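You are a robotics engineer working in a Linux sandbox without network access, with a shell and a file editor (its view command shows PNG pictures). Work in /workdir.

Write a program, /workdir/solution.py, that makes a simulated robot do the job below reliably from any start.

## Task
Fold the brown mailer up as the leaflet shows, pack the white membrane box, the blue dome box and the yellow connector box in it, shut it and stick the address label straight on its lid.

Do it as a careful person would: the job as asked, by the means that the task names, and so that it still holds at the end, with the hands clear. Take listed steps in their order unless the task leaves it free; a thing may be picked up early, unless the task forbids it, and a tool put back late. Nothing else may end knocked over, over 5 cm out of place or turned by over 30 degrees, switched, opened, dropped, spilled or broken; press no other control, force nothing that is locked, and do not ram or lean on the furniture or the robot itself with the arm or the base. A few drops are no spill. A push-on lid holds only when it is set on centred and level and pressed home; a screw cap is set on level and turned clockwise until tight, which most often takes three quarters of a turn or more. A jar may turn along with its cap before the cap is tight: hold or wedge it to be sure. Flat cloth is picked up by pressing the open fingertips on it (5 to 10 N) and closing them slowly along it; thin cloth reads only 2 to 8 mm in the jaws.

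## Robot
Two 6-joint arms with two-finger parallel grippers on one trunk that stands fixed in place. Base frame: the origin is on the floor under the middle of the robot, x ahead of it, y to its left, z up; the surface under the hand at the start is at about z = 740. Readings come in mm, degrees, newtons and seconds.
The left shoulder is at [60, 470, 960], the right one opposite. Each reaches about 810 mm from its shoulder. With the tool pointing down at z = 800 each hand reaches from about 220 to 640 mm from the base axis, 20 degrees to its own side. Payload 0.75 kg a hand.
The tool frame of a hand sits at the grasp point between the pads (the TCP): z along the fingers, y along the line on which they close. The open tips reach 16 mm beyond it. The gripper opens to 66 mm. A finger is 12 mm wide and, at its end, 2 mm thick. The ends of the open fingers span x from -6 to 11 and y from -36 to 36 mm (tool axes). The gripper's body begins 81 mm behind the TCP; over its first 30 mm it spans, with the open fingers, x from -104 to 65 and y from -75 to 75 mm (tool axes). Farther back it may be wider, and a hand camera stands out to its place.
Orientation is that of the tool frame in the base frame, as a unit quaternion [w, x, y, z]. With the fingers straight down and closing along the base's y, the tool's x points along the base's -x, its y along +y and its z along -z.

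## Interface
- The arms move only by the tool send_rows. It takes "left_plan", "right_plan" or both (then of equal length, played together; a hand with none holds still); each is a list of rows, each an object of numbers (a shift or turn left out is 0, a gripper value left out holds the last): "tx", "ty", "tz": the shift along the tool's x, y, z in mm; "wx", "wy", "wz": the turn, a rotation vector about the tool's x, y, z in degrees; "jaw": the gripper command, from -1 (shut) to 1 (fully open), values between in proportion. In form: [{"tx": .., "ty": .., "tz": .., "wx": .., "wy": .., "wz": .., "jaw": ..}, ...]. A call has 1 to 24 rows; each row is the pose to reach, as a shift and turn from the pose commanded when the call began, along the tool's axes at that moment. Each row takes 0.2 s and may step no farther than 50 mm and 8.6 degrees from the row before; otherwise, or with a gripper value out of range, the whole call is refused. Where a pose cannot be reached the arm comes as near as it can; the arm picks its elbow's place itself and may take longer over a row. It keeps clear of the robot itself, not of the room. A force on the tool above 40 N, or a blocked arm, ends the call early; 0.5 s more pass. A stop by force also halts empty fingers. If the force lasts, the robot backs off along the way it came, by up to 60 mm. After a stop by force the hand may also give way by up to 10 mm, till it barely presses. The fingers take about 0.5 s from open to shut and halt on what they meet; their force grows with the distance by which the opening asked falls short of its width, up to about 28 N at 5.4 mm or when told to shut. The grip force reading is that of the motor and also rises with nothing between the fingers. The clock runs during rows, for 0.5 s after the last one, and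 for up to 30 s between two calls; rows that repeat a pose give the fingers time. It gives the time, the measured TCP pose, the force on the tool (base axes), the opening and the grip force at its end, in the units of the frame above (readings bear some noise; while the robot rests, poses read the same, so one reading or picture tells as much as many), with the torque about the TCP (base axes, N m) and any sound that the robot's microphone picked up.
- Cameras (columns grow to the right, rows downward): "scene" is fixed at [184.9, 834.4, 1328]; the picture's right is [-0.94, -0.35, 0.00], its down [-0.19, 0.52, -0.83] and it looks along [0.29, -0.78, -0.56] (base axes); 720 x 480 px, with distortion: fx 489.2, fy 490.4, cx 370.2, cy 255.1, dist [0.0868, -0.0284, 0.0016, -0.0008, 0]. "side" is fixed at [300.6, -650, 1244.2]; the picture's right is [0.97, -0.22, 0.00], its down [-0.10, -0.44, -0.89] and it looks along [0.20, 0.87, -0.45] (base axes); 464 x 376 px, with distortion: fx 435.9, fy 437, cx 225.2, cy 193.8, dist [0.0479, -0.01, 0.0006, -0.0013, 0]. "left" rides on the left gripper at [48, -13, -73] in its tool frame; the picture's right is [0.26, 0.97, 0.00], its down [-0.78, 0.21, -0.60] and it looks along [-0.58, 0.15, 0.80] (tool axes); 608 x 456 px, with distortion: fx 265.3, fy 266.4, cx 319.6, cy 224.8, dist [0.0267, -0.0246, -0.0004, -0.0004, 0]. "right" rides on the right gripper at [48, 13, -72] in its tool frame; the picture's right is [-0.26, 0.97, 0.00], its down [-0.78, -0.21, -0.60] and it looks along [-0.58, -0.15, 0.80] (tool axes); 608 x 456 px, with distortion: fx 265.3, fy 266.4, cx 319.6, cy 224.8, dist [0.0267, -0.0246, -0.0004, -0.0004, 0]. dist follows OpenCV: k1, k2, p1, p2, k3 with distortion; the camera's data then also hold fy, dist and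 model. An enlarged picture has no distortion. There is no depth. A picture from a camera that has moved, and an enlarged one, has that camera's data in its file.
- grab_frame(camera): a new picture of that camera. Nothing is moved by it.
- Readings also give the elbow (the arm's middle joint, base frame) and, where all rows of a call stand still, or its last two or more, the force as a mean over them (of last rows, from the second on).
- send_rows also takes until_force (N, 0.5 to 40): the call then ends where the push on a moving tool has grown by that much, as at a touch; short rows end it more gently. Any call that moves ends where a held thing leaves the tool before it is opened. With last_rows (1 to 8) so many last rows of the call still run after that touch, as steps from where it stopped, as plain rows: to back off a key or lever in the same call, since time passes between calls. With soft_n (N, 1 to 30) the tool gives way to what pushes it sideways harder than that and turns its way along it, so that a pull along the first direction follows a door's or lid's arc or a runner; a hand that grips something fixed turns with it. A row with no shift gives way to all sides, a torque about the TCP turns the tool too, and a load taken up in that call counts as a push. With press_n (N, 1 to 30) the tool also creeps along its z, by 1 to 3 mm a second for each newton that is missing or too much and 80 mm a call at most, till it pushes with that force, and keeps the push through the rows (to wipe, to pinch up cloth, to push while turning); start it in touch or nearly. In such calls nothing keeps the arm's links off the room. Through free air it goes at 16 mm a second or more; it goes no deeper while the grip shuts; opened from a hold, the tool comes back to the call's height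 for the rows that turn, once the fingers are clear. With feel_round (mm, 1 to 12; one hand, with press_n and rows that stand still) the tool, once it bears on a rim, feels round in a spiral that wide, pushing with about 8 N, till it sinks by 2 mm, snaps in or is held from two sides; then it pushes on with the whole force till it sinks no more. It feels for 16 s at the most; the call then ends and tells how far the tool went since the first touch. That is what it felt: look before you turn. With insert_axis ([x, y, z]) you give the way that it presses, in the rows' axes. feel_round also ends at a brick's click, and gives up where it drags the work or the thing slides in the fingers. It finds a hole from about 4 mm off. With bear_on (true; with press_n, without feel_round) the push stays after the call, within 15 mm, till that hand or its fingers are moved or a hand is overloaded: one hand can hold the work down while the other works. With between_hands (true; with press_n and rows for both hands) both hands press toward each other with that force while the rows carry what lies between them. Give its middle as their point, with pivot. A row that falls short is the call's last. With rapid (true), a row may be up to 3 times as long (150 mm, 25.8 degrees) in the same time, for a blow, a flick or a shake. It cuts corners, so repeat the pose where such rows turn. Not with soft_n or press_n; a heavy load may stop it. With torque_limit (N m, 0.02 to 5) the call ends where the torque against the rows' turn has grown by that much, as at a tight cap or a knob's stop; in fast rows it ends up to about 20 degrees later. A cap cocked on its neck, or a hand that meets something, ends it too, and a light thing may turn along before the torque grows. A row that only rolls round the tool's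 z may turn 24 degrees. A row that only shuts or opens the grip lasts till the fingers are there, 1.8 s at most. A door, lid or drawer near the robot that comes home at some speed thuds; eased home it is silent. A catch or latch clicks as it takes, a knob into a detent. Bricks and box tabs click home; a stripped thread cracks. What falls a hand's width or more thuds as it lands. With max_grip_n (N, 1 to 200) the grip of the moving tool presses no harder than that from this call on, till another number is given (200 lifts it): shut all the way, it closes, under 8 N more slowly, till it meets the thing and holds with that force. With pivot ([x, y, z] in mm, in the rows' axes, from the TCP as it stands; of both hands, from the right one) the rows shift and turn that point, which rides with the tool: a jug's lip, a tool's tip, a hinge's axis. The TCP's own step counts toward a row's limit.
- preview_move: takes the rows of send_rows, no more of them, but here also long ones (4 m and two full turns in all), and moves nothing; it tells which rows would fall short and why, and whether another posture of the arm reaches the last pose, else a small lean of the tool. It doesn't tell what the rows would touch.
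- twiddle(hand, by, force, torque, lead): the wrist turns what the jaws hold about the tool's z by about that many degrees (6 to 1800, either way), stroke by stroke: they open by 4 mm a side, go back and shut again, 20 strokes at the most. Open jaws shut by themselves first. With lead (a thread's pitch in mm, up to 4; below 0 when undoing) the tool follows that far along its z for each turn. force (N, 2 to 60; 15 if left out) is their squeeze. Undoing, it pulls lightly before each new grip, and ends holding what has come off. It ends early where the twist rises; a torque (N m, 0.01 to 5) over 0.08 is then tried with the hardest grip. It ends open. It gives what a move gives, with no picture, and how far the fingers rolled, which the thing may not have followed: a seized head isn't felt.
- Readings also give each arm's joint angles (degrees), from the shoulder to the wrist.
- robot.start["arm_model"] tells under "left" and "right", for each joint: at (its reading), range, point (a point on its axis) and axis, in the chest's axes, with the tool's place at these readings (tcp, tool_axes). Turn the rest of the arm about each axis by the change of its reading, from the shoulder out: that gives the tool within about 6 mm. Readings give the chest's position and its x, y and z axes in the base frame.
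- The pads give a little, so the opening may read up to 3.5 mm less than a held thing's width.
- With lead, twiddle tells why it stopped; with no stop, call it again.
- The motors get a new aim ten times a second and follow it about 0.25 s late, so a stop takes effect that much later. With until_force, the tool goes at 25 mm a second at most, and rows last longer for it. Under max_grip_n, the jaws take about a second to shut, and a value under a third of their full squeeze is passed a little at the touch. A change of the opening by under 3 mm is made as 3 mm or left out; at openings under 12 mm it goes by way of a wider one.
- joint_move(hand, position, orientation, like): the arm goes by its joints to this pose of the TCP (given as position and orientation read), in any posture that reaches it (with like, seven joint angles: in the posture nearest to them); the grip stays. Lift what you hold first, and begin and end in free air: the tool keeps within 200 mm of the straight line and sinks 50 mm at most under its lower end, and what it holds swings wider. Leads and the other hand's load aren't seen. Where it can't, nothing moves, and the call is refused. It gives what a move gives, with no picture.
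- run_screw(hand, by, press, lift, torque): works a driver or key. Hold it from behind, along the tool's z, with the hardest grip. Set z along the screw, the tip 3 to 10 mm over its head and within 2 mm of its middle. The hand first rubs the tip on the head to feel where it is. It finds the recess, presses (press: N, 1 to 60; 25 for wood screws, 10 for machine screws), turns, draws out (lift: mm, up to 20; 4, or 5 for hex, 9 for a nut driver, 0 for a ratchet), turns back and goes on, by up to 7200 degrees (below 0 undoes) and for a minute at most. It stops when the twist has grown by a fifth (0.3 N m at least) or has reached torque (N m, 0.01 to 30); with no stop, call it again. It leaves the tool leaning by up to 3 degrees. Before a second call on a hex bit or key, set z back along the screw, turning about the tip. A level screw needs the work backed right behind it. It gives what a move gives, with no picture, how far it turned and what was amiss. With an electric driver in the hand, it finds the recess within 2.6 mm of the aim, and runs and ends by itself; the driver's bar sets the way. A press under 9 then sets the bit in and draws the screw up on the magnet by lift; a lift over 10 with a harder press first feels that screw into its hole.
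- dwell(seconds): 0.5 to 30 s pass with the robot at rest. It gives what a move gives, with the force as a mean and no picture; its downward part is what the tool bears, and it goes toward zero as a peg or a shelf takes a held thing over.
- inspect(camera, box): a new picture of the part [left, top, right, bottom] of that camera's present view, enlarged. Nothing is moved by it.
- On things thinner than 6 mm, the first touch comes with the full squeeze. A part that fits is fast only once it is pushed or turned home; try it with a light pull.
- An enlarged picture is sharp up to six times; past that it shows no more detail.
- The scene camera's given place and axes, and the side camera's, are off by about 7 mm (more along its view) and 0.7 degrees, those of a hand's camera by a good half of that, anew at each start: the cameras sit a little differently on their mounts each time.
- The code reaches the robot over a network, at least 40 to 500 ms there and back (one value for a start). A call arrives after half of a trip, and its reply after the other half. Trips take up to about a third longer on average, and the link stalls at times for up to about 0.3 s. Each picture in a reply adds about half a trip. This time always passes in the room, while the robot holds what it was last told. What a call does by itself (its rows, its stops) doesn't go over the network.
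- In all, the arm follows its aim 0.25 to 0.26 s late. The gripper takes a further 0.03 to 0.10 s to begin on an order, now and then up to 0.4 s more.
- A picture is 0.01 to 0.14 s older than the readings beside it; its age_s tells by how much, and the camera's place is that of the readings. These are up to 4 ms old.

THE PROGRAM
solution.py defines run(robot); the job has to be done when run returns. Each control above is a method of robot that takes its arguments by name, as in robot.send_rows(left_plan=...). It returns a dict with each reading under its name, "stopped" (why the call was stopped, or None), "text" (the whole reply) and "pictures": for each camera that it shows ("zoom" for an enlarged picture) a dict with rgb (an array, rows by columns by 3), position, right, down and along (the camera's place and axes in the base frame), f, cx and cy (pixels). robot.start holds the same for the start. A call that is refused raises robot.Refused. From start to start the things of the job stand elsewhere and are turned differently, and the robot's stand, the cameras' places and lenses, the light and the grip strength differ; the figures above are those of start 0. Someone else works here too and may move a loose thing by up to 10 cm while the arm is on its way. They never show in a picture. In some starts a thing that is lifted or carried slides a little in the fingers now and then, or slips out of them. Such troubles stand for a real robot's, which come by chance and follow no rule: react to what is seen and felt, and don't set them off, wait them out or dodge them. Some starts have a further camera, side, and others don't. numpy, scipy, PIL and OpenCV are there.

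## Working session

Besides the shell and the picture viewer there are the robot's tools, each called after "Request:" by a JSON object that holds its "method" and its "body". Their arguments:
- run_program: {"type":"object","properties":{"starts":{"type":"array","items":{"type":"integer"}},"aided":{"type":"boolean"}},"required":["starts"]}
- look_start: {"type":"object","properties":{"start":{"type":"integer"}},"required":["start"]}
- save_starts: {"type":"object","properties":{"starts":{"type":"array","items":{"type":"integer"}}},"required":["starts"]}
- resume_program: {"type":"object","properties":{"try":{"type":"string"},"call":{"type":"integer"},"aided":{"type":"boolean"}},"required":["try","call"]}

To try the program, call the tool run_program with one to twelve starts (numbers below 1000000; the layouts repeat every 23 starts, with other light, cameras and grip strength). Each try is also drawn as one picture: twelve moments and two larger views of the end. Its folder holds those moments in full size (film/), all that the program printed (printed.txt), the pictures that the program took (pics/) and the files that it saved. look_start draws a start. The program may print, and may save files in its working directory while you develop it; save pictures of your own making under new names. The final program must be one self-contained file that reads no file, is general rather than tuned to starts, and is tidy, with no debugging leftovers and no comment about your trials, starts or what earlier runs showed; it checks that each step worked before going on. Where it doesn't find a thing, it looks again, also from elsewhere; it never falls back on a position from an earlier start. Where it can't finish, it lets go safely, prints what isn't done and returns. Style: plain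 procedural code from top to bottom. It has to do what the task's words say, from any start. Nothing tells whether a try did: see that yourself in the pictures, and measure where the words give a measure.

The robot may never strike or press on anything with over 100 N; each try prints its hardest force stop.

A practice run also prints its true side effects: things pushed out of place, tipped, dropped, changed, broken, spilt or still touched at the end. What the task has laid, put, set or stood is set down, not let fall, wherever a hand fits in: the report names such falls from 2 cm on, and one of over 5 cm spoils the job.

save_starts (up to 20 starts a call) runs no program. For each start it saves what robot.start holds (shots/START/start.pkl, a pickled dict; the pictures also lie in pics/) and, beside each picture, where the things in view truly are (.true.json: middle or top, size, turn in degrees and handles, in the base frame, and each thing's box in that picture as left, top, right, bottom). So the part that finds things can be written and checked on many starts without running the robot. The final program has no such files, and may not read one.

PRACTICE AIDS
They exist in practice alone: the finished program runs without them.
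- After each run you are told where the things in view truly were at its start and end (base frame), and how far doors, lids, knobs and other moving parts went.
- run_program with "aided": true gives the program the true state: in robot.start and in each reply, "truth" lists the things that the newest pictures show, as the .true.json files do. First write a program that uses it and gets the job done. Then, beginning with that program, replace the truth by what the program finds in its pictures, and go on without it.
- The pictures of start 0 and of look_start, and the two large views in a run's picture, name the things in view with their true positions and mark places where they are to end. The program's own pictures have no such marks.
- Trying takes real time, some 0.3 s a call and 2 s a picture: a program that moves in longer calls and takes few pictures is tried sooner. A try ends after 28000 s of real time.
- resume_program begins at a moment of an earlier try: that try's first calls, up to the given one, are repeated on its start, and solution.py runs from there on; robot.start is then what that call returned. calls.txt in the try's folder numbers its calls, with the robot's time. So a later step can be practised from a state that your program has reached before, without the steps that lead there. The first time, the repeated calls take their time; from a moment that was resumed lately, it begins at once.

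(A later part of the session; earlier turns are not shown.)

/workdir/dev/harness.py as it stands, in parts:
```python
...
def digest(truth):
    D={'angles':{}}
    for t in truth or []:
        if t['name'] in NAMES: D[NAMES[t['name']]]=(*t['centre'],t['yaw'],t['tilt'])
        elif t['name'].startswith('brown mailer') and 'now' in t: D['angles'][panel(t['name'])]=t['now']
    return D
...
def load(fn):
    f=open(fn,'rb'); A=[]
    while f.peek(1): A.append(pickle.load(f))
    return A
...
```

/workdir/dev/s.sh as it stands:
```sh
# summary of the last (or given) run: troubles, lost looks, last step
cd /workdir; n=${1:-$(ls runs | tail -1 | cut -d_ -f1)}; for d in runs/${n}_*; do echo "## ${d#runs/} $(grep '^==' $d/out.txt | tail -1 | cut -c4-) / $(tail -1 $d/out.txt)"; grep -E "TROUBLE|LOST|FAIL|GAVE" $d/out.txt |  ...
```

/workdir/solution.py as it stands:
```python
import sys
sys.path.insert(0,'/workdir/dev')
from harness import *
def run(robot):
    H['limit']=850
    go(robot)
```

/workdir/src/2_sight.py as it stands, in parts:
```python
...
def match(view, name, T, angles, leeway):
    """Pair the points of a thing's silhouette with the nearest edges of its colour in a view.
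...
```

```bash
cd /workdir; bash dev/s.sh
```

```text
## 110_start23 press it on #631 853s cpu 35 / end #645 866s cpu 36
FAIL RuntimeError('time limit') clear_:137
## 110_start28 press it on #644 895s cpu 36 / end #658 908s cpu 36
#567 pack:1449 white box LOST 0.29 0.62/46 369,114,-90 -0.6,-1.0,-0.7
FAIL RuntimeError('time limit') clear_:137
## 110_start29 press it on #625 789s cpu 35 / end #649 814s cpu 35
## 110_start31 lay the label on the lid #654 811s cpu 37 / end #684 852s cpu 49
#575 pack:1449 yellow box LOST 0.23 0.00/0 336,44,-96 -5.0,-198.9,83.0
#661 TROUBLE stopped in row 4 (right hand): the arm was blocked; the commanded pose lay_label:1562 take_label:1543
#684 TROUBLE stopped in row 4 (right hand): the arm was blocked; the commanded pose lay_label:1562 take_label:1543
FAIL RuntimeError('time limit') carry_out:1655 clear_:137
## 110_start35 press it on #643 1025s cpu 34 / end #657 1041s cpu 34
FAIL RuntimeError('time limit') clear_:137
## 110_start37 press it on #676 894s cpu 48 / end #690 906s cpu 48
#441 TROUBLE stopped in row 2 (right hand): the force on the tool passed its limit  right_side:1343 lock_side:1293
FAIL RuntimeError('time limit') clear_:137
## 110_start39 fold the tuck flap #865 1123s cpu 47 / end #869 1129s cpu 47
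#216 TROUBLE the front panel does not come up lay_ready:1047 seize:1015 prise:1006
#357 TROUBLE the front panel does not come up lay_ready:1047 seize:1015 prise:1006
#869 TROUBLE right hand out of reach, approached as far as the arm can fold_tuck:1411 bring:1329 stay:768
FAIL RuntimeError('time limit') carry_out:1655 clear_:137
## 110_start41 lay the label on the lid #647 925s cpu 38 / end #664 948s cpu 38
#664 TROUBLE the label is not in the hand lay_label:1569
FAIL RuntimeError('time limit') carry_out:1655 clear_:137
## 110_start42 shut the lid #582 916s cpu 33 / end #588 924s cpu 33
#588 TROUBLE the right hand missed the side wall shut:1510 tuck_in:1478 clamp:1312 pinch:805
FAIL RuntimeError('time limit') carry_out:1655 clear_:137
## 110_start43 shut the lid #597 756s cpu 35 / end #659 845s cpu 57
#619 TROUBLE left hand out of reach, approached as far as the arm can shut:1510 tuck_in:1491
#635 TROUBLE the tuck flap has missed the front wall shut:1514
#649 TROUBLE the tuck flap has missed the front wall shut:1514
GAVE UP
## 110_start44 press it on #641 913s cpu 34 / end #655 926s cpu 34
FAIL RuntimeError('time limit') clear_:137
## 110_start45 press it on #644 895s cpu 35 / end #658 908s cpu 36
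FAIL RuntimeError('time limit') clear_:137
```

```bash
cd /workdir; grep -A32 "^== shut" runs/110_start43/full.txt | cut -c1-230; echo; grep -A34 "^== shut" runs/110_start44/full.txt | cut -c1-200
```

```text
== shut the lid #597 756s cpu 35
#598 757 tuck_in:1477>send:221 l-150,2,232 e-0,2,2 w66/0 
#599 758 clamp:1308>send:221 r102,-34,124 e2,-1,-1 w36/0 
#601 clamp:1309 LOOK 0.80/299 was -3.8,-10.8,2.9 is -0.6,0.4,-0.2 rbe=88+18 rfe=88+8 ri=63+20 ro=52+8 rt=41+35 rw=91+7
#602 760 clamp:1311>send:221 r89,-27,47 e-1,1,11 w37/3 F-5,-6,15 368,117,741,-94,0 rbe=87 ri=56 ro=48 rt=66
#603 762 stay:768>send:221 r87,-26,41 e-3,2,5 w4/33 F-3,-6,4 378,148,742,-97,0 front=87 rbe=82 rfe=81 ri=76 ro=-0 rt=47
#604 763 stay:768>send:221 r88,-27,37 e-2,1,1 w3/33 F3,4,13  ri=116 rt=9
#606 tuck_in:1479 LOOK 0.93/236 was -10.6,-33.6,2.8 is 0.6,-2.3,0.5 rbe=82+24 rfe=81+15 ri=116-33 ro=-0+62 rt=8+63
#607 765 tuck_in:1481>send:221 l-37,134,164 e0,1,2 w36/0  ri=119 rt=6
#608 766 tuck_in:1483>send:221 l-37,112,148 e-0,-2,-5 w39/0 F6,-5,-1  ri=122 rt=3
#609 768 tuck_in:1483>send:221 l-35,103,141 e1,1,3 w43/0 F-6,3,2  lid=-29 tuck=74
#610 770 tuck_in:1483>send:221 l-34,94,130 e1,2,6 w40/0 F-5,3,6 378,148,741,-97,0 ri=123 rt=1 tuck=106
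#611 771 tuck_in:1486>send:221 l-33,68,131 e-0,2,3 w26/1 F-5,2,7  back=92 lid=-20 tuck=114
#612 773 tuck_in:1486>send:221 l-34,41,129 e-1,3,1 w27/2 F5,-2,5 378,148,742,-97,0 lid=-7 tuck=119
#613 774 stay:768>send:221 r122,-31,37 e-2,1,1 w3/33 378,148,741,-97,0 ri=119 rt=6
#614 774 stay:768>send:221 r123,-32,37 e-0,-0,1 w36/0  ri=73 ro=12 rt=22
#615 776 rise:772>send:221 r123,-32,114 e-1,0,-2 w36/0 
#616 777 tuck_in:1488>send:221 r188,-38,150 e-2,2,0 w36/0 
#617 778 tuck_in:1491>send:221 l-34,4,114 e-1,3,5 w27/5  lid=23
#618 780 tuck_in:1491>send:221 l-33,-20,82 e0,-0,2 w27/4 380,146,741,-97,0 lid=57 tuck=121
#619 781 tuck_in:1491>send:221 l-32,-22,76 e1,3,13 w27/5 F-5,1,14 380,147,741,-97,0 lid=62 left hand out of reach, approached as far as the arm can: row 2 (row 2: the arm can't take that pose from this posture; short by 7.0 mm and
#619 TROUBLE left hand out of reach, approached as far as the arm can shut:1510 tuck_in:1491
#620 782 stay:768>send:221 l-32,-23,74 e-0,-1,-2 w28/7 F-3,2,19 
#621 783 stand_clear:1638>send:221 l-36,-30,70 e-3,-5,-10 w49/2 380,150,741,-96,0 tuck=97
#622 784 stand_clear:1639>send:221 l-50,-54,112 e-7,-4,-11 w48/0 358,165,741,-88,0 lid=36 tuck=71
#623 786 rise:772>send:221 l-44,-51,218 e-1,-1,-12 w48/0 357,165,741,-88,0 lid=30
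#624 786 stand_clear:1642>anchor:182 l-44,-51,225 e-1,-1,-5 w48/0 
#625 788 stand_clear:1642>send:221 l-177,-65,310 e-0,1,0 w66/0 
#626 789 stay:768>send:221 r192,-39,148 e2,-0,-2 w36/0 
#627 790 stand_clear:1638>send:221 r192,-40,158 e2,-0,3 w56/0 
#628 791 stand_clear:1639>send:221 r193,-56,206 e3,0,4 w56/0 
#629 792 rise:772>send:221 r192,-57,224 e2,-0,-6 w56/0 
#630 793 stand_clear:1642>anchor:182 r191,-57,230 e1,0,0 w56/0 

== shut the lid #577 827s cpu 32
#578 828 tuck_in:1477>send:221 l-150,0,230 e0,0,0 w66/0 
#579 829 clamp:1308>send:221 r101,-35,126 e1,-2,1 w36/0 
#581 clamp:1309 LOOK 1.00/319 was -3.6,0.7,-0.5 is 0.2,-0.2,0.1 rbe=89+24 rfe=89+5 rt=85+7
#582 832 clamp:1311>send:221 r91,-28,36 e1,0,0 w36/0 
#583 833 stay:768>send:221 r91,-29,36 e1,-1,0 w9/21 368,109,742,-89,0
#584 835 stay:768>send:221 r91,-29,35 e1,-1,-1 w9/21 F-1,1,16 368,109,741,-89,0
#586 tuck_in:1479 LOOK 0.99/222 was 1.2,1.8,0.1 is 0.8,0.8,0.4 rbe=90+24 rfe=90+5 ri=95-5 rt=86+6
#587 837 tuck_in:1481>send:221 l-36,130,167 e0,1,3 w36/0 
#588 839 tuck_in:1483>send:221 l-36,108,150 e0,-3,-4 w38/0 
#589 840 tuck_in:1483>send:221 l-35,99,142 e1,-1,2 w42/0  lid=-26 tuck=71
#590 842 tuck_in:1483>send:221 l-34,93,132 e2,3,7 w42/0 F-3,3,7  tuck=103
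#591 844 tuck_in:1486>send:221 l-34,68,134 e-1,3,5 w27/2 F-4,2,9  lid=-18 tuck=110
#592 845 tuck_in:1486>send:221 l-35,40,128 e-2,2,0 w27/3 F6,-4,4  lid=-6 tuck=121
#593 846 stay:768>send:221 r89,-28,36 e0,-0,-0 w9/21 
#594 847 stay:768>send:221 r87,-29,37 e-2,-1,1 w36/0  rt=84
#595 849 rise:772>send:221 r88,-27,114 e-1,1,-2 w36/0  back=92
#596 850 tuck_in:1488>send:221 r189,-39,149 e-1,1,-1 w36/0 
#597 852 tuck_in:1491>send:221 l-34,3,110 e-1,2,1 w28/2  lid=26 tuck=125
#598 855 tuck_in:1491>send:221 l-33,-21,81 e0,-1,1 w28/5  lid=56
#599 856 tuck_in:1491>send:221 l-33,-27,64 e0,-1,1 w28/4 370,110,741,-89,0 lid=72 tuck=120 STOP l3 held
#600 858 tuck_in:1491>send:221 l-34,-27,60 e-1,-1,-3 w27/0 r190,-39,148 e0,1,-2 w36/0 381,108,741,-92,0 lid=77 tuck=100 STOP l1 held
#601 860 tuck_in:1491>send:221 l-33,-27,61 e-0,-1,-2 w27/0 r193,-41,147 e3,-1,-3 w36/0 
#602 861 tuck_in:1492>send:221 l-31,-29,61 e-2,-0,-2 w33/1 
#603 862 tuck_in:1493>send:221 l-31,-32,62 e-1,1,-2 w36/0 
#604 864 shut:1515>send:221 l-31,-35,49 e-1,0,-1 w36/1 380,108,741,-92,0 lid=91 tuck=89
#605 865 stay:768>send:221 l-32,-35,48 e-2,-0,-3 w37/1 F0,-1,15 
#606 869 carry_out:1652>shut:1518 
#607 870 lift_off:783>send:221 l-31,-34,59 e-1,1,-0 w36/0 380,109,741,-92,0
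#608 871 rise:772>send:221 l-30,-35,120 e0,0,-1 w36/0 
#609 872 check_lid:1502>anchor:182 l-30,-34,120 e0,1,-1 w36/0 
#610 874 check_lid:1502>send:221 l-220,2,91 e0,2,1 w66/0 
#612 check_lid:1503 LOOK 0.98/449 was -11.2,0.8,3.4 is 1.3,-0.9,-0.0 lbe=89+14 lfe=89-10 li=96-6 lt=83+10 lid=~85 rfe=89+5 ri=95-5 ro=89+8 rt=84+9
== lay the label on the lid #612 874s cpu 33
#613 876 take_label:1533>anchor:182 r191,-41,150 e0,-0,0 w36/0 
```

View /workdir/runs/110_start29/film.png

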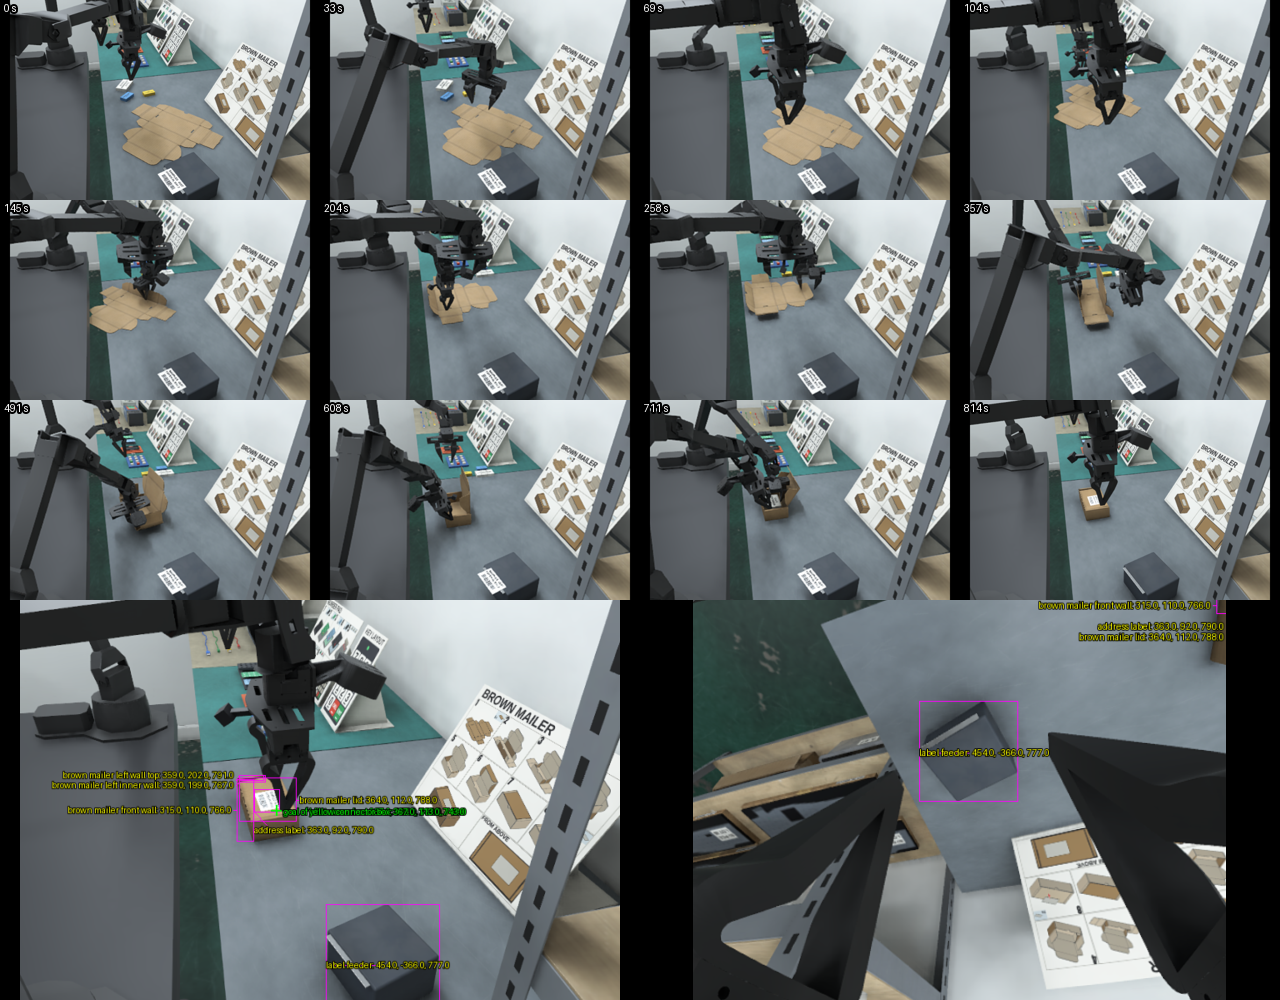

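```bash
cd /workdir; for s in 42 43; do echo "#### $s"; awk '/^== lock the right/,/^== fold the right wing/' runs/110_start$s/full.txt | tail -21 | sed 's/>send:221//' | cut -c1-190; grep -E "LOOK.* ro=|ro=" runs/110_start$s/full.txt | awk -F'[# ]' '$2>440' | head -8 | sed 's/>send:221//' | cut -c1-170; done
```

```text
#### 42
#433 690 stay:768 l-90,-20,35 e-0,-0,-1 w8/26 F-1,1,15 
#434 691 lock_side:1282 r176,-1,122 e-2,-1,-1 w10/0  rt=31
#436 lock_side:1283 LOOK 0.99/131 was -1.4,-0.2,-0.4 is -1.4,-0.0,-0.3 lbe=89+5 lfe=89-4 li=97-7 lo=90+6 lt=83+13 ri=19-9 rt=31+7
#437 694 lock_side:1285 r142,1,54 e-1,1,0 w10/0 361,100,742,-90,0
#438 696 lock_side:1288 r122,-0,45 e-3,-0,2 w50/0 361,100,741,-90,0 ri=46 ro=68 rt=51
#439 698 lock_side:1288 r95,0,48 e0,0,1 w50/0  ri=43 ro=82 rt=44
#440 700 lock_side:1288 r76,0,47 e-1,2,1 w41/0 361,100,742,-90,0 ri=46 ro=90
#441 702 lock_side:1288 r79,-1,44 e-1,4,3 w35/1 361,101,741,-90,0 ri=52 rt=49
#442 703 lock_side:1288 r82,-2,41 e-1,6,5 w27/1  ri=63 rt=59
#443 704 lock_side:1288 r85,-2,39 e-1,6,5 w19/2 362,101,741,-90,0 ri=73 rt=68
#444 706 lock_side:1289 r82,-4,24 e0,4,5 w26/2 F-3,-8,4  ri=79
#445 709 lock_side:1290 r89,-9,23 e-1,-1,-3 w12/1 360,101,742,-92,0 rbe=89 ri=107 STOP r5 held
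#446 710 lock_side:1290 l-90,-19,35 e-0,1,-1 w8/26 F3,-2,12 r90,-9,24 e0,-1,-2 w9/2 360,100,743,-91,1 ri=113
#447 712 stay:768 r90,-9,23 e0,-1,-3 w8/25 F3,8,2 360,100,742,-92,0
#448 714 lock_side:1292 r91,-8,23 e1,-0,1 w8/25 F-0,2,29 359,100,741,-92,0
#449 715 lock_side:1293 r92,-10,14 e2,-2,-4 w8/25 F-1,2,27  ri=105 rt=76
#450 717 lock_side:1294 r91,-10,12 e-0,-1,-2 w8/25 
#451 719 stay:768 r93,-12,11 e1,-2,-4 w40/0 359,100,742,-92,0
#452 720 rise:772 r88,-9,111 e-3,1,-4 w66/0 359,100,742,-91,0
#454 lock_side:1298 LOOK 0.98/97 was 1.6,-0.0,0.7 is -0.7,0.0,-0.4 lbe=89+5 lfe=89-4 li=96-6 lo=90+5 lt=84+11 ri=104-14 ro=~91 rt=75+15
== fold the right wing #454 720s cpu 28
#454 lock_side:1298 LOOK 0.98/97 was 1.6,-0.0,0.7 is -0.7,0.0,-0.4 lbe=89+5 lfe=89-4 li=96-6 lo=90+5 lt=84+11 ri=104-14 ro=~91 rt=75+15
#522 fold_tuck:1413 LOOK 0.98/202 was -3.4,1.8,0.6 is -0.4,0.1,0.2 lid=1-1 rbe=90+17 rfe=90-4 ri=106-16 ro=90+4 rt=74+16 rw=92+4 tuck=2-3
#533 fold_tuck:1413 LOOK 0.96/183 was 1.6,-0.9,-0.8 is 0.1,0.6,0.1 lid=-33+3 rbe=89+17 rfe=89-4 ri=105-15 ro=90+6 rt=75+15 rw=92+4 tuck=~58
#535 842 stay:768 r92,-24,36 e-1,-0,0 w36/1 360,102,741,-89,0 rfe=89 ri=82 ro=83 rt=53
#536 844 rise:772 r91,-22,114 e-2,2,-2 w36/0 356,111,741,-93,0 lid=-31 ri=65 ro=52 rt=43
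#546 pack:1441 LOOK 0.89/107 was 4.1,-4.4,3.1 is -1.0,-4.4,-0.3 lfe=89-7 li=95-5 lt=84+8 ri=65+25 ro=52+45 rt=43+46
#561 pack:1441 LOOK 0.86/110 was -1.0,-4.4,-0.3 is 0.0,-4.1,-0.1 lfe=89-8 li=95-5 lt=84+8 ri=65+25 ro=52+49 rt=43+46
#586 clamp:1309 LOOK 0.82/311 was -2.4,-9.0,0.8 is 0.0,-0.4,-0.1 rbe=88+19 rfe=88-8 ri=65+27 ro=52+9 rt=43+41 rw=92+8
#### 43
#450 580 bring:1328 l-90,-21,35 e0,-1,-1 w8/33 368,102,742,-90,0
#451 581 stay:768 l-90,-22,34 e-0,-2,-2 w8/33 F-2,1,14 367,103,742,-90,0
#452 582 lock_side:1282 r177,-2,122 e-1,-2,-2 w10/0 
#454 lock_side:1283 LOOK 0.99/127 was 0.1,-1.2,-0.3 is 0.2,-2.4,-0.7 lbe=90+16 li=97-7 lt=84+13 ri=21-7 rt=32+8
#455 584 lock_side:1285 r142,0,53 e-1,0,-0 w10/0 367,103,741,-91,0
#456 585 lock_side:1288 r123,0,44 e-2,0,2 w51/0  ri=47 ro=63 rt=51
#457 587 lock_side:1288 r94,0,49 e-1,0,2 w50/0  ri=43 ro=81 rt=45
#458 589 lock_side:1288 r76,0,47 e-1,2,1 w41/1  ri=48 ro=87
#459 590 lock_side:1288 r78,-2,44 e-2,3,3 w34/0  ri=53 rt=51
#460 591 lock_side:1288 r81,-4,40 e-2,4,4 w27/1  ri=64 ro=89 rt=60
#461 592 lock_side:1288 r85,-4,39 e-2,4,5 w19/4 367,104,741,-91,0 rfe=94 ri=74 ro=87 rt=70
#462 594 lock_side:1289 r79,-6,24 e-3,2,5 w27/1 F-3,-6,3  ri=76 ro=90
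#463 596 lock_side:1290 r88,-10,24 e-2,-2,-2 w9/3 365,103,742,-92,0 rbe=90 rfe=90 ri=112 rt=68
#464 597 stay:768 r89,-10,24 e-1,-2,-2 w8/29 365,103,742,-92,1
#465 598 lock_side:1292 r89,-10,22 e-1,-2,-0 w8/33 F-1,-1,24 365,102,741,-92,0
#466 600 lock_side:1293 r89,-10,19 e-1,-2,1 w8/31 F-1,-1,27  ri=106 rt=75
#467 601 lock_side:1294 r89,-10,19 e-0,-0,0 w8/33 
#468 603 stay:768 r89,-10,19 e-0,-0,-0 w40/0 
#469 604 rise:772 r89,-11,114 e-0,-1,-5 w66/0 
#471 lock_side:1298 LOOK 0.99/90 was 2.2,-1.4,1.3 is 0.2,-1.6,0.6 lbe=90+16 li=97-7 lt=84+13 ri=105-15 ro=~91 rt=74+16
== fold the right wing #471 604s cpu 29
#456 585 lock_side:1288 r123,0,44 e-2,0,2 w51/0  ri=47 ro=63 rt=51
#457 587 lock_side:1288 r94,0,49 e-1,0,2 w50/0  ri=43 ro=81 rt=45
#458 589 lock_side:1288 r76,0,47 e-1,2,1 w41/1  ri=48 ro=87
#460 591 lock_side:1288 r81,-4,40 e-2,4,4 w27/1  ri=64 ro=89 rt=60
#461 592 lock_side:1288 r85,-4,39 e-2,4,5 w19/4 367,104,741,-91,0 rfe=94 ri=74 ro=87 rt=70
#462 594 lock_side:1289 r79,-6,24 e-3,2,5 w27/1 F-3,-6,3  ri=76 ro=90
#471 lock_side:1298 LOOK 0.99/90 was 2.2,-1.4,1.3 is 0.2,-1.6,0.6 lbe=90+16 li=97-7 lt=84+13 ri=105-15 ro=~91 rt=74+16
#550 696 stay:768 r89,-29,35 e-1,-1,-1 w36/0 361,107,741,-89,0 ri=82 ro=83 rt=54
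```

```bash
cd /workdir; cat > dev/locks.py <<'P'
"per lock attempt: creases after each call, click"
import sys,glob,re
from harness import *
for d in sorted(glob.glob('/workdir/runs/%s_*'%sys.argv[1])):
    R=dict(load(d+'/replies.pkl')); A={}; rows=[]
    for l in open(d+'/full.txt'):
        if l.startswith('=='): st=l[3:20]
        m=re.match(r'#(\d+) \d+ ',l)
        if not m: continue
        r=R[int(m[1])]; A.update(digest(r.get('truth'))['angles'])
        if st.startswith('lock the'):
            h='left' if 'left' in st else 'right'
            rows.append((h,l,dict(A),r))
    for h in ('left','right'):
        o=[]
        for g,l,a,r in rows:
            if g==h and ' %s'%h[0] in l and a.get(h+' outer',0)>70 and r[h+'_gripper_width']<30:
                o.append('%.0f/%.0f%s'%(a[h+' top'],r[h+'_gripper_width'],'*' if r.get('heard') else ''))
        a=[x for x in rows if x[0]==h][-1][2]
        print(d[-7:],h[0],' '.join(o),'end %.0f %.0f %.0f'%(a[h+' outer'],a[h+' top'],a[h+' inner']),'grip %.0f'%max(x[3][h+'_grip_force'] for x in rows if x[0]==h))
P
cd dev; python3 locks.py 110
```

```text
start23 l 74/27 82/21 87/26 70/8 69/8 69/8 76/8 82/8* 82/8 end 90 81 98 grip 27
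start23 r 56/27 59/20 99/27 83/15 70/8 83/8* 86/8 86/8 end 89 86 94 grip 27
start28 l 81/27 93/19 98/27 71/12 70/8 81/9* 85/8 86/8 end 89 86 94 grip 28
start28 r 76/27 84/19 92/27 70/8 70/8 70/8 71/8 85/8* 85/8 end 89 84 95 grip 28
start29 l 81/27 92/17 94/26 70/9 70/9 70/8 82/8* 85/8 86/8 end 89 84 95 grip 30
start29 r 78/26 88/19 94/26 71/11 70/8 81/9* 92/9 92/9 end 89 91 88 grip 21
start31 l 81/25 90/18 92/18 96/25 70/8 70/8 70/8 70/8 82/8* 82/8 83/8 end 90 82 97 grip 33
start31 r 69/27 78/18 82/26 69/10 70/9 70/8 80/9* 82/8 83/8 end 90 82 97 grip 33
start35 l 81/25 90/18 93/26 72/9 72/9 72/8 78/8 84/8* 84/8 end 89 84 96 grip 24
start35 r 77/27 87/20 91/27 73/12 69/8 79/8 89/8* 89/8 end 89 88 91 grip 24
start37 l 75/26 84/20 87/27 70/9 70/9 70/8 81/8* 92/9 94/8 end 89 92 87 grip 33
start37 r 62/26 66/18 97/25 99/9 98/5 96/5 97/5 97/5 95/5 96/5 94/5 83/25 76/25 76/25 76/25 76/10 76/10 92/26 98/19 98/27 71/11 70/10 72/9 72/8 82/8* 94/9 94/8 end 89 93 86 grip 34
start39 l 77/25 86/19 89/27 70/9 70/8 83/9* 85/8 85/8 end 89 84 95 grip 33
start39 r 73/25 80/18 85/27 70/10 71/9 71/8 83/8* 84/8 84/8 end 89 83 96 grip 34
start41 l 78/26 88/18 92/29 70/9 70/8 71/8 83/8* 83/8 83/8 end 90 82 97 grip 33
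start41 r 62/27 68/20 98/27 70/10 70/10 72/8 82/8* 84/8 85/8 end 89 84 95 grip 33
start42 l 78/25 84/18 89/25 71/9 71/9 71/8 83/9* 85/8 86/8 end 89 84 95 grip 25
start42 r 59/27 68/19 70/26 67/12 67/9 67/8 68/8 76/8 76/8 end 90 75 104 grip 25
start43 l 75/26 85/19 88/27 70/11 70/13 70/10 70/8 76/8 85/8* 85/8 end 89 84 95 grip 33
start43 r 60/27 70/19 71/27 68/9 68/8 68/8 75/8 74/8 end 90 74 105 grip 33
start44 l 78/26 78/25 85/21 89/27 71/9 71/10 71/9 82/9* 84/8 85/8 end 89 83 96 grip 21
start44 r 78/27 84/18 94/25 70/8 69/8 69/8 84/9* 88/9 88/9 end 89 87 92 grip 21
start45 l 75/27 84/18 89/26 74/9 74/10 74/9 86/8* 88/9 88/8 end 89 87 92 grip 21
start45 r 66/27 78/17 79/26 71/9 71/10 71/9 83/8* 84/8 84/8 end 89 83 96 grip 21
```

```bash
cd /workdir; for s in 42 43 37 44; do echo "#### $s"; awk '/^== crease the right/,/^== fold the left ears/' runs/110_start$s/full.txt | sed 's/>send:221//; s/crease_side://' | cut -c1-150; done; echo; awk '/^== lock the right/,/TROUBLE/' runs/110_start37/full.txt | tail -17 | sed 's/>send:221//' | cut -c1-170
```

```text
#### 42
== crease the right side #325 510s cpu 23
#326 512 1232 r169,-9,101 e-1,0,1 w66/0 
#327 514 1233 r173,-11,7 e3,-2,-3 w66/0 
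#328 516 1234 r154,-6,10 e3,2,-1 w2/26 F-4,-9,2 359,131,741,-89,0 ri=77 rt=6
#329 519 1237 r101,-7,67 e3,1,-2 w2/25 F-3,-7,-5 358,131,742,-89,1 ri=2 ro=86 rt=-2
#330 520 1238 r144,-8,56 e1,0,-3 w50/0 358,131,741,-89,0 ri=28 ro=41 rt=1
#331 522 1239 r137,-7,39 e-1,1,1 w50/0 
#332 524 1240 r102,-5,49 e1,3,2 w14/0 F-2,-7,0  ri=21 ro=78
#333 526 stay:768 r102,-5,49 e1,3,2 w2/26  ri=3 ro=85 rt=-6
#334 527 1242 r131,-5,37 e0,3,4 w2/24 F-4,-7,7  ri=14 ro=47 rt=40
#335 529 1243 r147,-2,7 e5,6,-1 w3/25 F-5,-13,7 359,132,741,-89,0 ri=27 ro=6 rt=75
#336 533 carry_out:1652>1244  ri=25 rt=77
#337 535 1245 r99,-4,50 e3,4,-3 w2/25 F-3,-9,-3 358,132,742,-89,0 ri=4 ro=87 rt=9
#338 537 carry_out:1652>1246 
#339 539 1248 r126,-4,42 e-0,4,1 w2/25 358,132,741,-89,0 ro=53 rt=33
#340 540 1249 r123,-6,47 e-1,2,-0 w40/0  ri=19 ro=47
#341 541 1250 r124,-7,111 e-2,1,-4 w40/0 
== fold the left ears in #341 541s cpu 23
#### 43
== crease the right side #342 434s cpu 24
#343 435 1232 r169,-8,100 e-2,1,-1 w66/0  rfe=96
#344 436 1233 r170,-9,9 e-0,1,-1 w66/0 
#345 438 1234 r152,-7,12 e2,1,0 w2/33 F-5,-8,3 368,136,741,-88,0 ri=75 rt=7
#346 441 1237 r100,-6,66 e2,2,-3 w2/33 F-3,-8,-2 368,136,742,-88,0 ri=3 ro=86 rt=-2
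#347 442 1238 r142,-7,57 e-1,1,-2 w50/0 368,136,741,-88,0 ri=33 ro=40 rt=1
#348 443 1239 r136,-6,39 e-1,2,1 w50/0 
#349 445 1240 r102,-4,49 e1,4,1 w12/1  ri=20 ro=78 rt=-1
#350 446 stay:768 r102,-4,49 e1,4,2 w2/33  ri=6 ro=83 rt=-6
#351 448 1242 r133,-4,34 e2,4,1 w2/33 368,136,742,-88,0 ri=13 ro=44 rt=44
#352 449 1243 r146,-4,10 e4,4,3 w3/33 F-5,-9,7 368,136,741,-88,0 ri=26 ro=11 rt=71
#353 452 carry_out:1652>1244  ri=22 ro=9 rt=77
#354 454 1245 r100,-5,50 e4,3,-3 w2/33 F-3,-10,-3 368,136,742,-88,0 ri=6 ro=85 rt=10
#355 456 carry_out:1652>1246 368,136,742,-89,0
#356 458 1248 r128,-5,38 e2,3,-2 w2/33 367,136,741,-89,0 ro=49 rt=36
#357 459 1249 r125,-8,44 e1,0,-2 w40/0  ri=21 ro=45 rt=32
#358 460 1250 r124,-8,113 e-2,0,-2 w40/0 
== fold the left ears in #358 460s cpu 24
#### 37
== crease the right side #315 416s cpu 23
#316 418 1232 r170,-8,100 e-1,1,0 w66/0 
#317 419 1233 r170,-9,11 e-1,-0,1 w66/0 
#318 421 1234 r153,-8,12 e3,-0,1 w2/33 F-3,-8,6 370,139,742,-87,0 ri=80 rt=3
#319 423 1237 r101,-7,68 e3,1,-1 w2/33 F-4,-9,-1 371,140,742,-86,0 ri=4 ro=85 rt=-2 rw=67
#320 425 1238 r142,-8,57 e-1,0,-2 w50/0 F3,6,-3 371,140,741,-86,0 ri=27 ro=39 rt=1 rw=55
#321 426 1239 r137,-8,38 e-1,0,-0 w50/0 
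#322 428 1240 r103,-6,48 e2,2,1 w14/1 F-3,-7,2 370,140,741,-86,0 ri=18 ro=75 rt=-1 rw=57
#323 429 stay:768 r103,-7,47 e1,1,-0 w2/33  ri=7 ro=81 rt=-3 rw=59
#324 430 1242 r129,-9,36 e-2,-1,3 w3/33 F-6,-5,6 370,139,741,-87,0 ri=3 ro=47 rt=52 rw=55
#325 432 1243 r144,-8,7 e2,-0,-0 w3/33 F-4,-8,5  ro=5 rt=97
#326 435 carry_out:1652>1244 
#327 437 1245 r99,-7,52 e3,1,-1 w2/33 F-4,-10,-1 370,139,742,-87,0 ri=1 ro=85 rt=13 rw=84
#328 439 carry_out:1652>1246 
#329 441 1248 r126,-7,42 e0,1,1 w2/33 370,139,741,-87,0 ri=3 ro=51 rt=36 rw=55
#330 442 1249 r123,-7,49 e-1,1,2 w40/0  ri=17 ro=46
#331 443 1250 r125,-9,112 e-1,-1,-3 w40/0 
== fold the left ears in #331 443s cpu 23
#### 44
== crease the right side #319 453s cpu 22
#320 455 1232 r170,-10,99 e-0,-1,-1 w66/0 
#321 456 1233 r172,-10,9 e1,-1,-2 w66/0 
#322 458 1234 r151,-7,14 e0,1,2 w3/5 F-4,-6,5 367,137,741,-89,0 ri=72 rt=9
#323 460 1237 r100,-6,69 e2,2,-1 w3/6 F-4,-8,-1 367,137,742,-89,0 ri=8 ro=84 rt=-3
#324 462 1238 r144,-7,56 e1,1,-3 w50/0 367,137,741,-89,0 ri=26 ro=39 rt=-0
#325 463 1239 r138,-6,39 e0,2,1 w50/0 
#326 466 1240 r101,-5,48 e0,3,1 w14/0  ri=23 ro=75
#327 467 stay:768 r102,-7,47 e0,1,-0 w3/13  ri=9 ro=80 rt=-2
#328 469 1242 r128,-9,34 e-3,-1,1 w5/18 367,136,741,-90,0 ri=13 ro=43 rt=48
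#329 470 1243 r142,-8,7 e1,-0,-1 w3/13 F-3,-7,3  ro=5 rt=87
#330 474 carry_out:1652>1244 367,136,741,-89,0 ri=15
#331 476 1245 r99,-6,53 e3,2,-1 w3/12 F-3,-9,-2 368,137,742,-89,0 ri=4 ro=83 rt=14
#332 478 carry_out:1652>1246 
#333 480 1248 r127,-7,39 e1,1,-2 w3/13 367,137,742,-89,0 ro=46 rt=38
#334 481 1249 r122,-7,49 e-1,1,2 w40/0 367,137,741,-89,0 ri=17 ro=44
#335 482 1250 r124,-7,113 e-1,1,-2 w40/0 
== fold the left ears in #335 482s cpu 23

#426 lock_side:1283 LOOK 0.90/115 was 3.8,0.0,-0.1 is 2.1,-0.6,-1.0 lbe=89+8 rt=36+4 rw=49-49
#427 571 lock_side:1285 r143,-0,53 e-0,-0,-1 w9/0 
#428 572 lock_side:1288 r129,7,46 e4,7,3 w50/0 F-3,-8,10 367,106,741,-88,0 ri=-8 ro=63 rt=70
#429 574 lock_side:1288 r105,10,46 e10,10,-1 w49/0 F-5,-17,6 371,109,741,-86,0 rbe=94 rfe=94 ri=-43 ro=91 rt=46
#430 576 lock_side:1288 r95,23,48 e18,25,2 w40/0 F-4,-18,9 379,115,741,-83,0 lfe=90 rbe=101 rfe=101 ri=-46 rt=54
#431 577 lock_side:1288 r92,23,51 e12,27,10 w34/0 F-2,-14,11  rbe=99 rfe=99 rt=59
#432 578 lock_side:1288 r89,22,53 e6,30,18 w26/0 F3,-6,12  rbe=94 rfe=95 ri=-41 rt=62
#433 580 lock_side:1288 r89,20,55 e2,28,21 w18/0 F3,-7,12 377,115,741,-84,0 rbe=89 rfe=90 ri=-37 ro=87 rt=66
#434 581 lock_side:1289 r86,20,50 e4,28,31 w25/0 F-6,-19,26  rbe=100 rfe=104 ri=11 ro=91 rt=97
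#435 583 lock_side:1290 r85,10,51 e-5,18,25 w9/2 F4,3,9 372,112,741,-87,0 rbe=89 rfe=89 ri=8 ro=87 rw=82
#436 585 stay:768 r84,6,51 e-6,14,25 w5/33 F2,-1,20 
#437 586 lock_side:1292 r83,4,52 e-7,12,30 w5/34 372,111,742,-87,0 ri=10 ro=89 STOP r4 force 48 N
#438 587 lock_side:1292 l-97,-16,35 e-6,3,-1 w8/33 F2,3,16 r82,4,50 e-8,12,28 w5/33 F0,-4,39 372,111,741,-87,0 ro=90
#439 588 lock_side:1293 r82,4,52 e-8,12,34 w5/20 373,111,741,-87,0 ri=6 STOP r2 force 45 N
#440 589 lock_side:1293 l-97,-16,35 e-6,4,-1 w8/33 r83,5,51 e-7,13,33 w5/33 F-2,-3,7  rt=95 STOP r3 force 42 N
#441 590 lock_side:1293 l-97,-16,35 e-7,4,-1 w8/34 r82,5,52 e-8,13,34 w5/33 F-3,-3,6  STOP r2 force 40 N
#441 TROUBLE stopped in row 2 (right hand): the force on the tool passed its limit  right_side:1343 lock_side:1293
```

```bash
cd /workdir; cat > dev/crease.py <<'P'
import sys,glob,re
from harness import *
for d in sorted(glob.glob('/workdir/runs/%s_*'%sys.argv[1])):
    R=dict(load(d+'/replies.pkl')); A={}; rows={'left':[],'right':[]}
    for l in open(d+'/full.txt'):
        if l.startswith('=='): st=l[3:24]
        m=re.match(r'#(\d+) \d+ ',l)
        if not m: continue
        r=R[int(m[1])]; A.update(digest(r.get('truth'))['angles'])
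        if st.startswith('crease the'): rows['left' if 'left' in st else 'right'].append((l,dict(A),r))
    o=[]
    for h,rs in rows.items():
        k=[i for i,x in enumerate(rs) if ' stay:' in x[0]]
        if not k: continue
        l,a,r=rs[k[-1]]; f=lambda a:'%3.0f %3.0f %3.0f'%(a[h+' outer'],a[h+' top'],a[h+' inner'])
        b=max(rs,key=lambda x:x[1][h+' top']); l2=rs[k[-1]+2][0]
        o.append('%-24s %s -> %-22s %s g%.0f'%(' '.join(l.split()[3:5]),f(a),' '.join(l2.split()[3:5]),f(b[1]),r[h+'_grip_force']))
    print(d[-2:],' | '.join(o))
P
cd dev; python3 crease.py 110; cd ..; grep -n "rw=" runs/110_start37/full.txt | head -4 | cut -c1-200; for s in runs/110_*; do awk '/^== fold the right wing/{exit} /^#[0-9]+ [0-9]+ .* [lr]w=/{print FILENAME, $0; exit}' $s/full.txt | cut -c1-170; done
```

```text
23 l-103,-9,45 e-1,-1,-2     80  -2   8 -> l-143,-9,6 e-2,-1,-2     3  93   8 g27 | r102,-5,49 e1,3,2         85  -5   7 -> r146,-6,7 e4,2,-1        4  96   6 g27
28 l-101,-7,46 e0,1,-1       83  -4   8 -> l-144,-8,5 e-2,0,-3      3  98   4 g28 | r101,-4,50 e-0,4,3        81  -3   8 -> r142,-5,9 e1,3,1         6  93   6 g13
29 l-100,-6,46 e1,2,-1       79  -3  10 -> l-140,-7,8 e2,1,1        7  96   1 g3 | r102,-6,48 e1,2,1         83  -4   8 -> r144,-6,8 e2,2,-0        5  96   4 g30
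31 l-100,-7,48 e1,1,1        82  -3   7 -> l-141,-8,9 e0,0,1        7  97   1 g33 | r101,-5,49 e-0,3,1        86  -7   6 -> r146,-5,8 e5,3,0         6  93   6 g33
35 l-100,-8,47 e1,0,-0       79  -1   8 -> l-140,-7,8 e1,1,0        5  95   4 g24 | r101,-6,48 e-0,2,1        84  -5   7 -> r145,-6,7 e3,2,-1        4  95   8 g17
37 l-100,-6,48 e1,2,0        83  -4   8 -> l-143,-6,7 e-1,2,-0      4  98   0 g33 | r103,-7,47 e1,1,-0        81  -3   7 -> r144,-8,7 e2,-0,-0       5  97   2 g33
39 l-102,-7,46 e-0,1,-1      81  -2   7 -> l-143,-8,6 e-1,-0,-2     5  99   0 g33 | r101,-5,49 e-0,3,2        81  -3   8 -> r143,-6,9 e2,2,1         7  89   8 g13
41 l-101,-7,47 e-0,1,-1      82  -3   7 -> l-143,-6,8 e-2,2,0       5  95   4 g33 | r102,-5,48 e0,3,1         82  -3   7 -> r143,-7,8 e2,1,-0        4  98   2 g33
42 l-100,-8,47 e1,-0,-0      82  -4   8 -> l-143,-7,7 e-2,1,-1      4  93   7 g24 | r102,-5,49 e1,3,2         85  -6   3 -> r147,-2,7 e5,6,-1        6  77  25 g26
43 l-101,-7,47 e-0,1,-1      82  -4   8 -> l-144,-7,7 e-3,1,-1      4  95   3 g24 | r102,-4,49 e1,4,2         83  -6   6 -> r146,-4,10 e4,4,3        9  77  22 g33
44 l-101,-8,47 e-0,0,-0      82  -4   8 -> l-145,-7,6 e-3,1,-2      2  94   9 g21 | r102,-7,47 e0,1,-0        80  -2   9 -> r142,-8,7 e1,-0,-1       4  88  15 g13
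45 l-102,-6,47 e-0,2,-1      79  -2   9 -> l-142,-7,8 e-0,1,0       4  89  13 g15 | r102,-4,48 e1,4,1         80  -2   8 -> r142,-5,9 e1,3,1         6  89  12 g16
255:#288 378 fold_ear:1200>send:221 r121,39,17 e5,8,-3 w0/26 F7,2,-2 366,134,743,-90,1 rbe=25 ro=-4 rw=12
256:#289 380 fold_ear:1201>send:221 r89,80,29 e29,43,4 w0/26 F-1,-17,7 381,151,742,-79,0 rbe=42 ro=-1 rw=76
258:#291 384 fold_ear:1203>send:221 r99,19,64 e5,1,-6 w0/25 367,140,742,-89,0 rbe=17 rw=58
259:#292 385 fold_ears:1216>send:221 r171,-9,106 e1,1,-4 w0/26 367,140,741,-89,0 back=95 rw=41
runs/110_start23/full.txt #282 387 fold_ear:1201>send:221 r93,82,25 e33,46,-0 w0/21 F1,-16,3 373,156,745,-75,2 front=84 lo=3 rbe=46 ro=-9 rw=11
runs/110_start31/full.txt #291 366 fold_ear:1201>send:221 r92,82,25 e32,45,0 w0/24 F0,-16,3 375,155,745,-77,2 front=83 lo=3 rbe=42 ro=-8 rw=7
runs/110_start37/full.txt #288 378 fold_ear:1200>send:221 r121,39,17 e5,8,-3 w0/26 F7,2,-2 366,134,743,-90,1 rbe=25 ro=-4 rw=12
runs/110_start41/full.txt #332 473 fold_ear:1201>send:221 r93,85,29 e33,48,4 w0/26 F-1,-16,7 379,157,742,-77,0 rbe=31 rw=37
```

```bash
cd /workdir; for s in 23 37 41 44; do echo "#### $s"; awk '/^== fold the front wall/,/^== crease the right/' runs/110_start$s/full.txt | awk '/front_wall:[0-9]* LOOK/{f=1} f' | head -10 | sed 's/>send:221//; s/fold_ears\?://' | cut -c1-170; done; for s in runs/110_*; do grep -h "front_wall:[0-9]* LOOK" $s/full.txt | cut -c1-150; done
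```

```text
#### 23
#278 front_wall:1146 LOOK 0.91/156 was 3.9,-2.5,-0.0 is -1.9,2.7,-0.0 front=81+1
#279 381 1214 r169,-20,111 e-1,0,1 w0/21 
#280 383 1198 r116,89,17 e7,13,5 w0/21  back=90 rbe=-44
#281 385 1200 r120,35,18 e3,4,-2 w0/21 F6,3,-4 352,135,742,-90,0 front=81 rbe=40
#282 387 1201 r93,82,25 e33,46,-0 w0/21 F1,-16,3 373,156,745,-75,2 front=84 lo=3 rbe=46 ro=-9 rw=11
#283 390 1215>fold_ear:1202 
#284 391 1203 r94,17,68 e0,-0,-3 w0/21 359,145,741,-85,0 front=82 lo=1 rbe=14 ro=1 rw=1
#285 392 1216 r173,-6,109 e3,4,-1 w0/21 
#286 394 stay:768 r172,-9,109 e2,1,-1 w66/0 
#288 1218 LOOK 0.96/150 was -8.9,-7.3,-5.0 is -1.0,0.2,0.1 rbe=~16
#### 37
#285 front_wall:1146 LOOK 0.91/180 was 1.3,-1.0,-0.1 is 0.3,2.6,0.1 front=81+1 lbe=-36-7
#286 374 1214 r171,-20,109 e1,0,-1 w0/26 
#287 376 1198 r115,86,14 e5,11,2 w0/26  rbe=-40
#288 378 1200 r121,39,17 e5,8,-3 w0/26 F7,2,-2 366,134,743,-90,1 rbe=25 ro=-4 rw=12
#289 380 1201 r89,80,29 e29,43,4 w0/26 F-1,-17,7 381,151,742,-79,0 rbe=42 ro=-1 rw=76
#290 383 1215>fold_ear:1202 381,152,742,-79,0
#291 384 1203 r99,19,64 e5,1,-6 w0/25 367,140,742,-89,0 rbe=17 rw=58
#292 385 1216 r171,-9,106 e1,1,-4 w0/26 367,140,741,-89,0 back=95 rw=41
#293 386 stay:768 r171,-11,106 e1,-1,-4 w66/0 
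#295 1218 LOOK 0.86/125 was -0.7,-3.4,0.1 is 0.1,0.9,0.6 lbe=-36-6 li=46+5 rbe=~20 rw=41-41
#### 41
#328 front_wall:1146 LOOK 0.95/179 was -0.1,-2.0,0.1 is 0.3,2.3,0.0 front=81+1 li=41+4
#329 467 1214 r170,-19,109 e-0,1,-1 w0/26 363,139,741,-89,0
#330 470 1198 r113,87,14 e5,11,2 w0/26  rbe=-40
#331 471 1200 r123,40,18 e5,8,-2 w0/25 F7,3,-3 362,139,742,-90,1 front=82 rbe=25
#332 473 1201 r93,85,29 e33,48,4 w0/26 F-1,-16,7 379,157,742,-77,0 rbe=31 rw=37
#333 477 1215>fold_ear:1202  rw=39
#334 478 1203 r104,26,62 e10,9,-8 w0/26 365,145,747,-88,7 front=89 lo=2 rbe=4 rw=36
#335 479 1216 r171,-9,107 e1,1,-3 w0/25 365,145,742,-88,0 back=96 front=82 rw=18
#336 480 stay:768 r170,-10,110 e-0,-0,-0 w66/0 365,145,741,-88,0
#338 1218 LOOK 0.84/126 was -2.7,-3.7,-1.0 is -0.0,0.6,0.6 li=41+7 rbe=~7 rw=18-18
#### 44
#299 front_wall:1146 LOOK 0.95/176 was 0.5,-2.6,0.7 is 1.5,0.4,0.7 front=81+1
#300 423 1214 r169,-19,110 e-1,1,0 w0/16 
#301 426 1198 r113,86,15 e4,10,2 w0/16  rbe=-38
#302 427 1200 r115,28,17 e-2,-4,-3 w0/16 365,135,742,-91,0 rbe=49
#303 429 1201 r58,35,26 e-1,-1,1 w0/16 365,135,741,-91,0 back=80 rbe=161
#304 432 1215>fold_ear:1202 
#305 434 1203 r95,18,68 e1,1,-3 w0/15  rbe=93
#306 435 1216 r170,-9,107 e0,1,-3 w0/16 
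#307 436 stay:768 r171,-11,108 e1,-1,-2 w66/0 
#309 1218 LOOK 0.95/148 was 1.5,0.4,0.7 is 1.5,0.6,0.6 rbe=~114
#278 front_wall:1146 LOOK 0.91/156 was 3.9,-2.5,-0.0 is -1.9,2.7,-0.0 front=81+1
#294 front_wall:1146 LOOK 0.96/167 was 1.8,-3.0,0.2 is -0.0,0.9,-0.2 front=80+1
#288 front_wall:1146 LOOK 0.96/190 was 2.9,-2.9,0.1 is 1.9,0.4,-0.2 front=81+1
#287 front_wall:1146 LOOK 0.96/166 was 1.1,-3.0,-0.0 is -1.2,0.6,-0.6 front=81+1
#310 front_wall:1146 LOOK 0.95/164 was 3.2,-1.3,0.6 is 0.4,0.5,-0.1 front=81+1
#285 front_wall:1146 LOOK 0.91/180 was 1.3,-1.0,-0.1 is 0.3,2.6,0.1 front=81+1 lbe=-36-7
#657 front_wall:1146 LOOK 0.95/181 was 0.3,-3.0,0.8 is 0.7,2.1,0.3 front=81+0
#328 front_wall:1146 LOOK 0.95/179 was -0.1,-2.0,0.1 is 0.3,2.3,0.0 front=81+1 li=41+4
#305 front_wall:1146 LOOK 0.94/162 was 2.8,-0.2,0.6 is -2.3,2.7,0.3 front=81+0
#322 front_wall:1146 LOOK 0.89/162 was 2.3,-3.2,0.7 is 1.0,-0.2,-0.1 front=81+1
#299 front_wall:1146 LOOK 0.95/176 was 0.5,-2.6,0.7 is 1.5,0.4,0.7 front=81+1
#308 front_wall:1146 LOOK 0.92/180 was 1.5,-2.7,0.2 is 0.8,2.2,-0.3 front=80+1 lbe=-36-6
```

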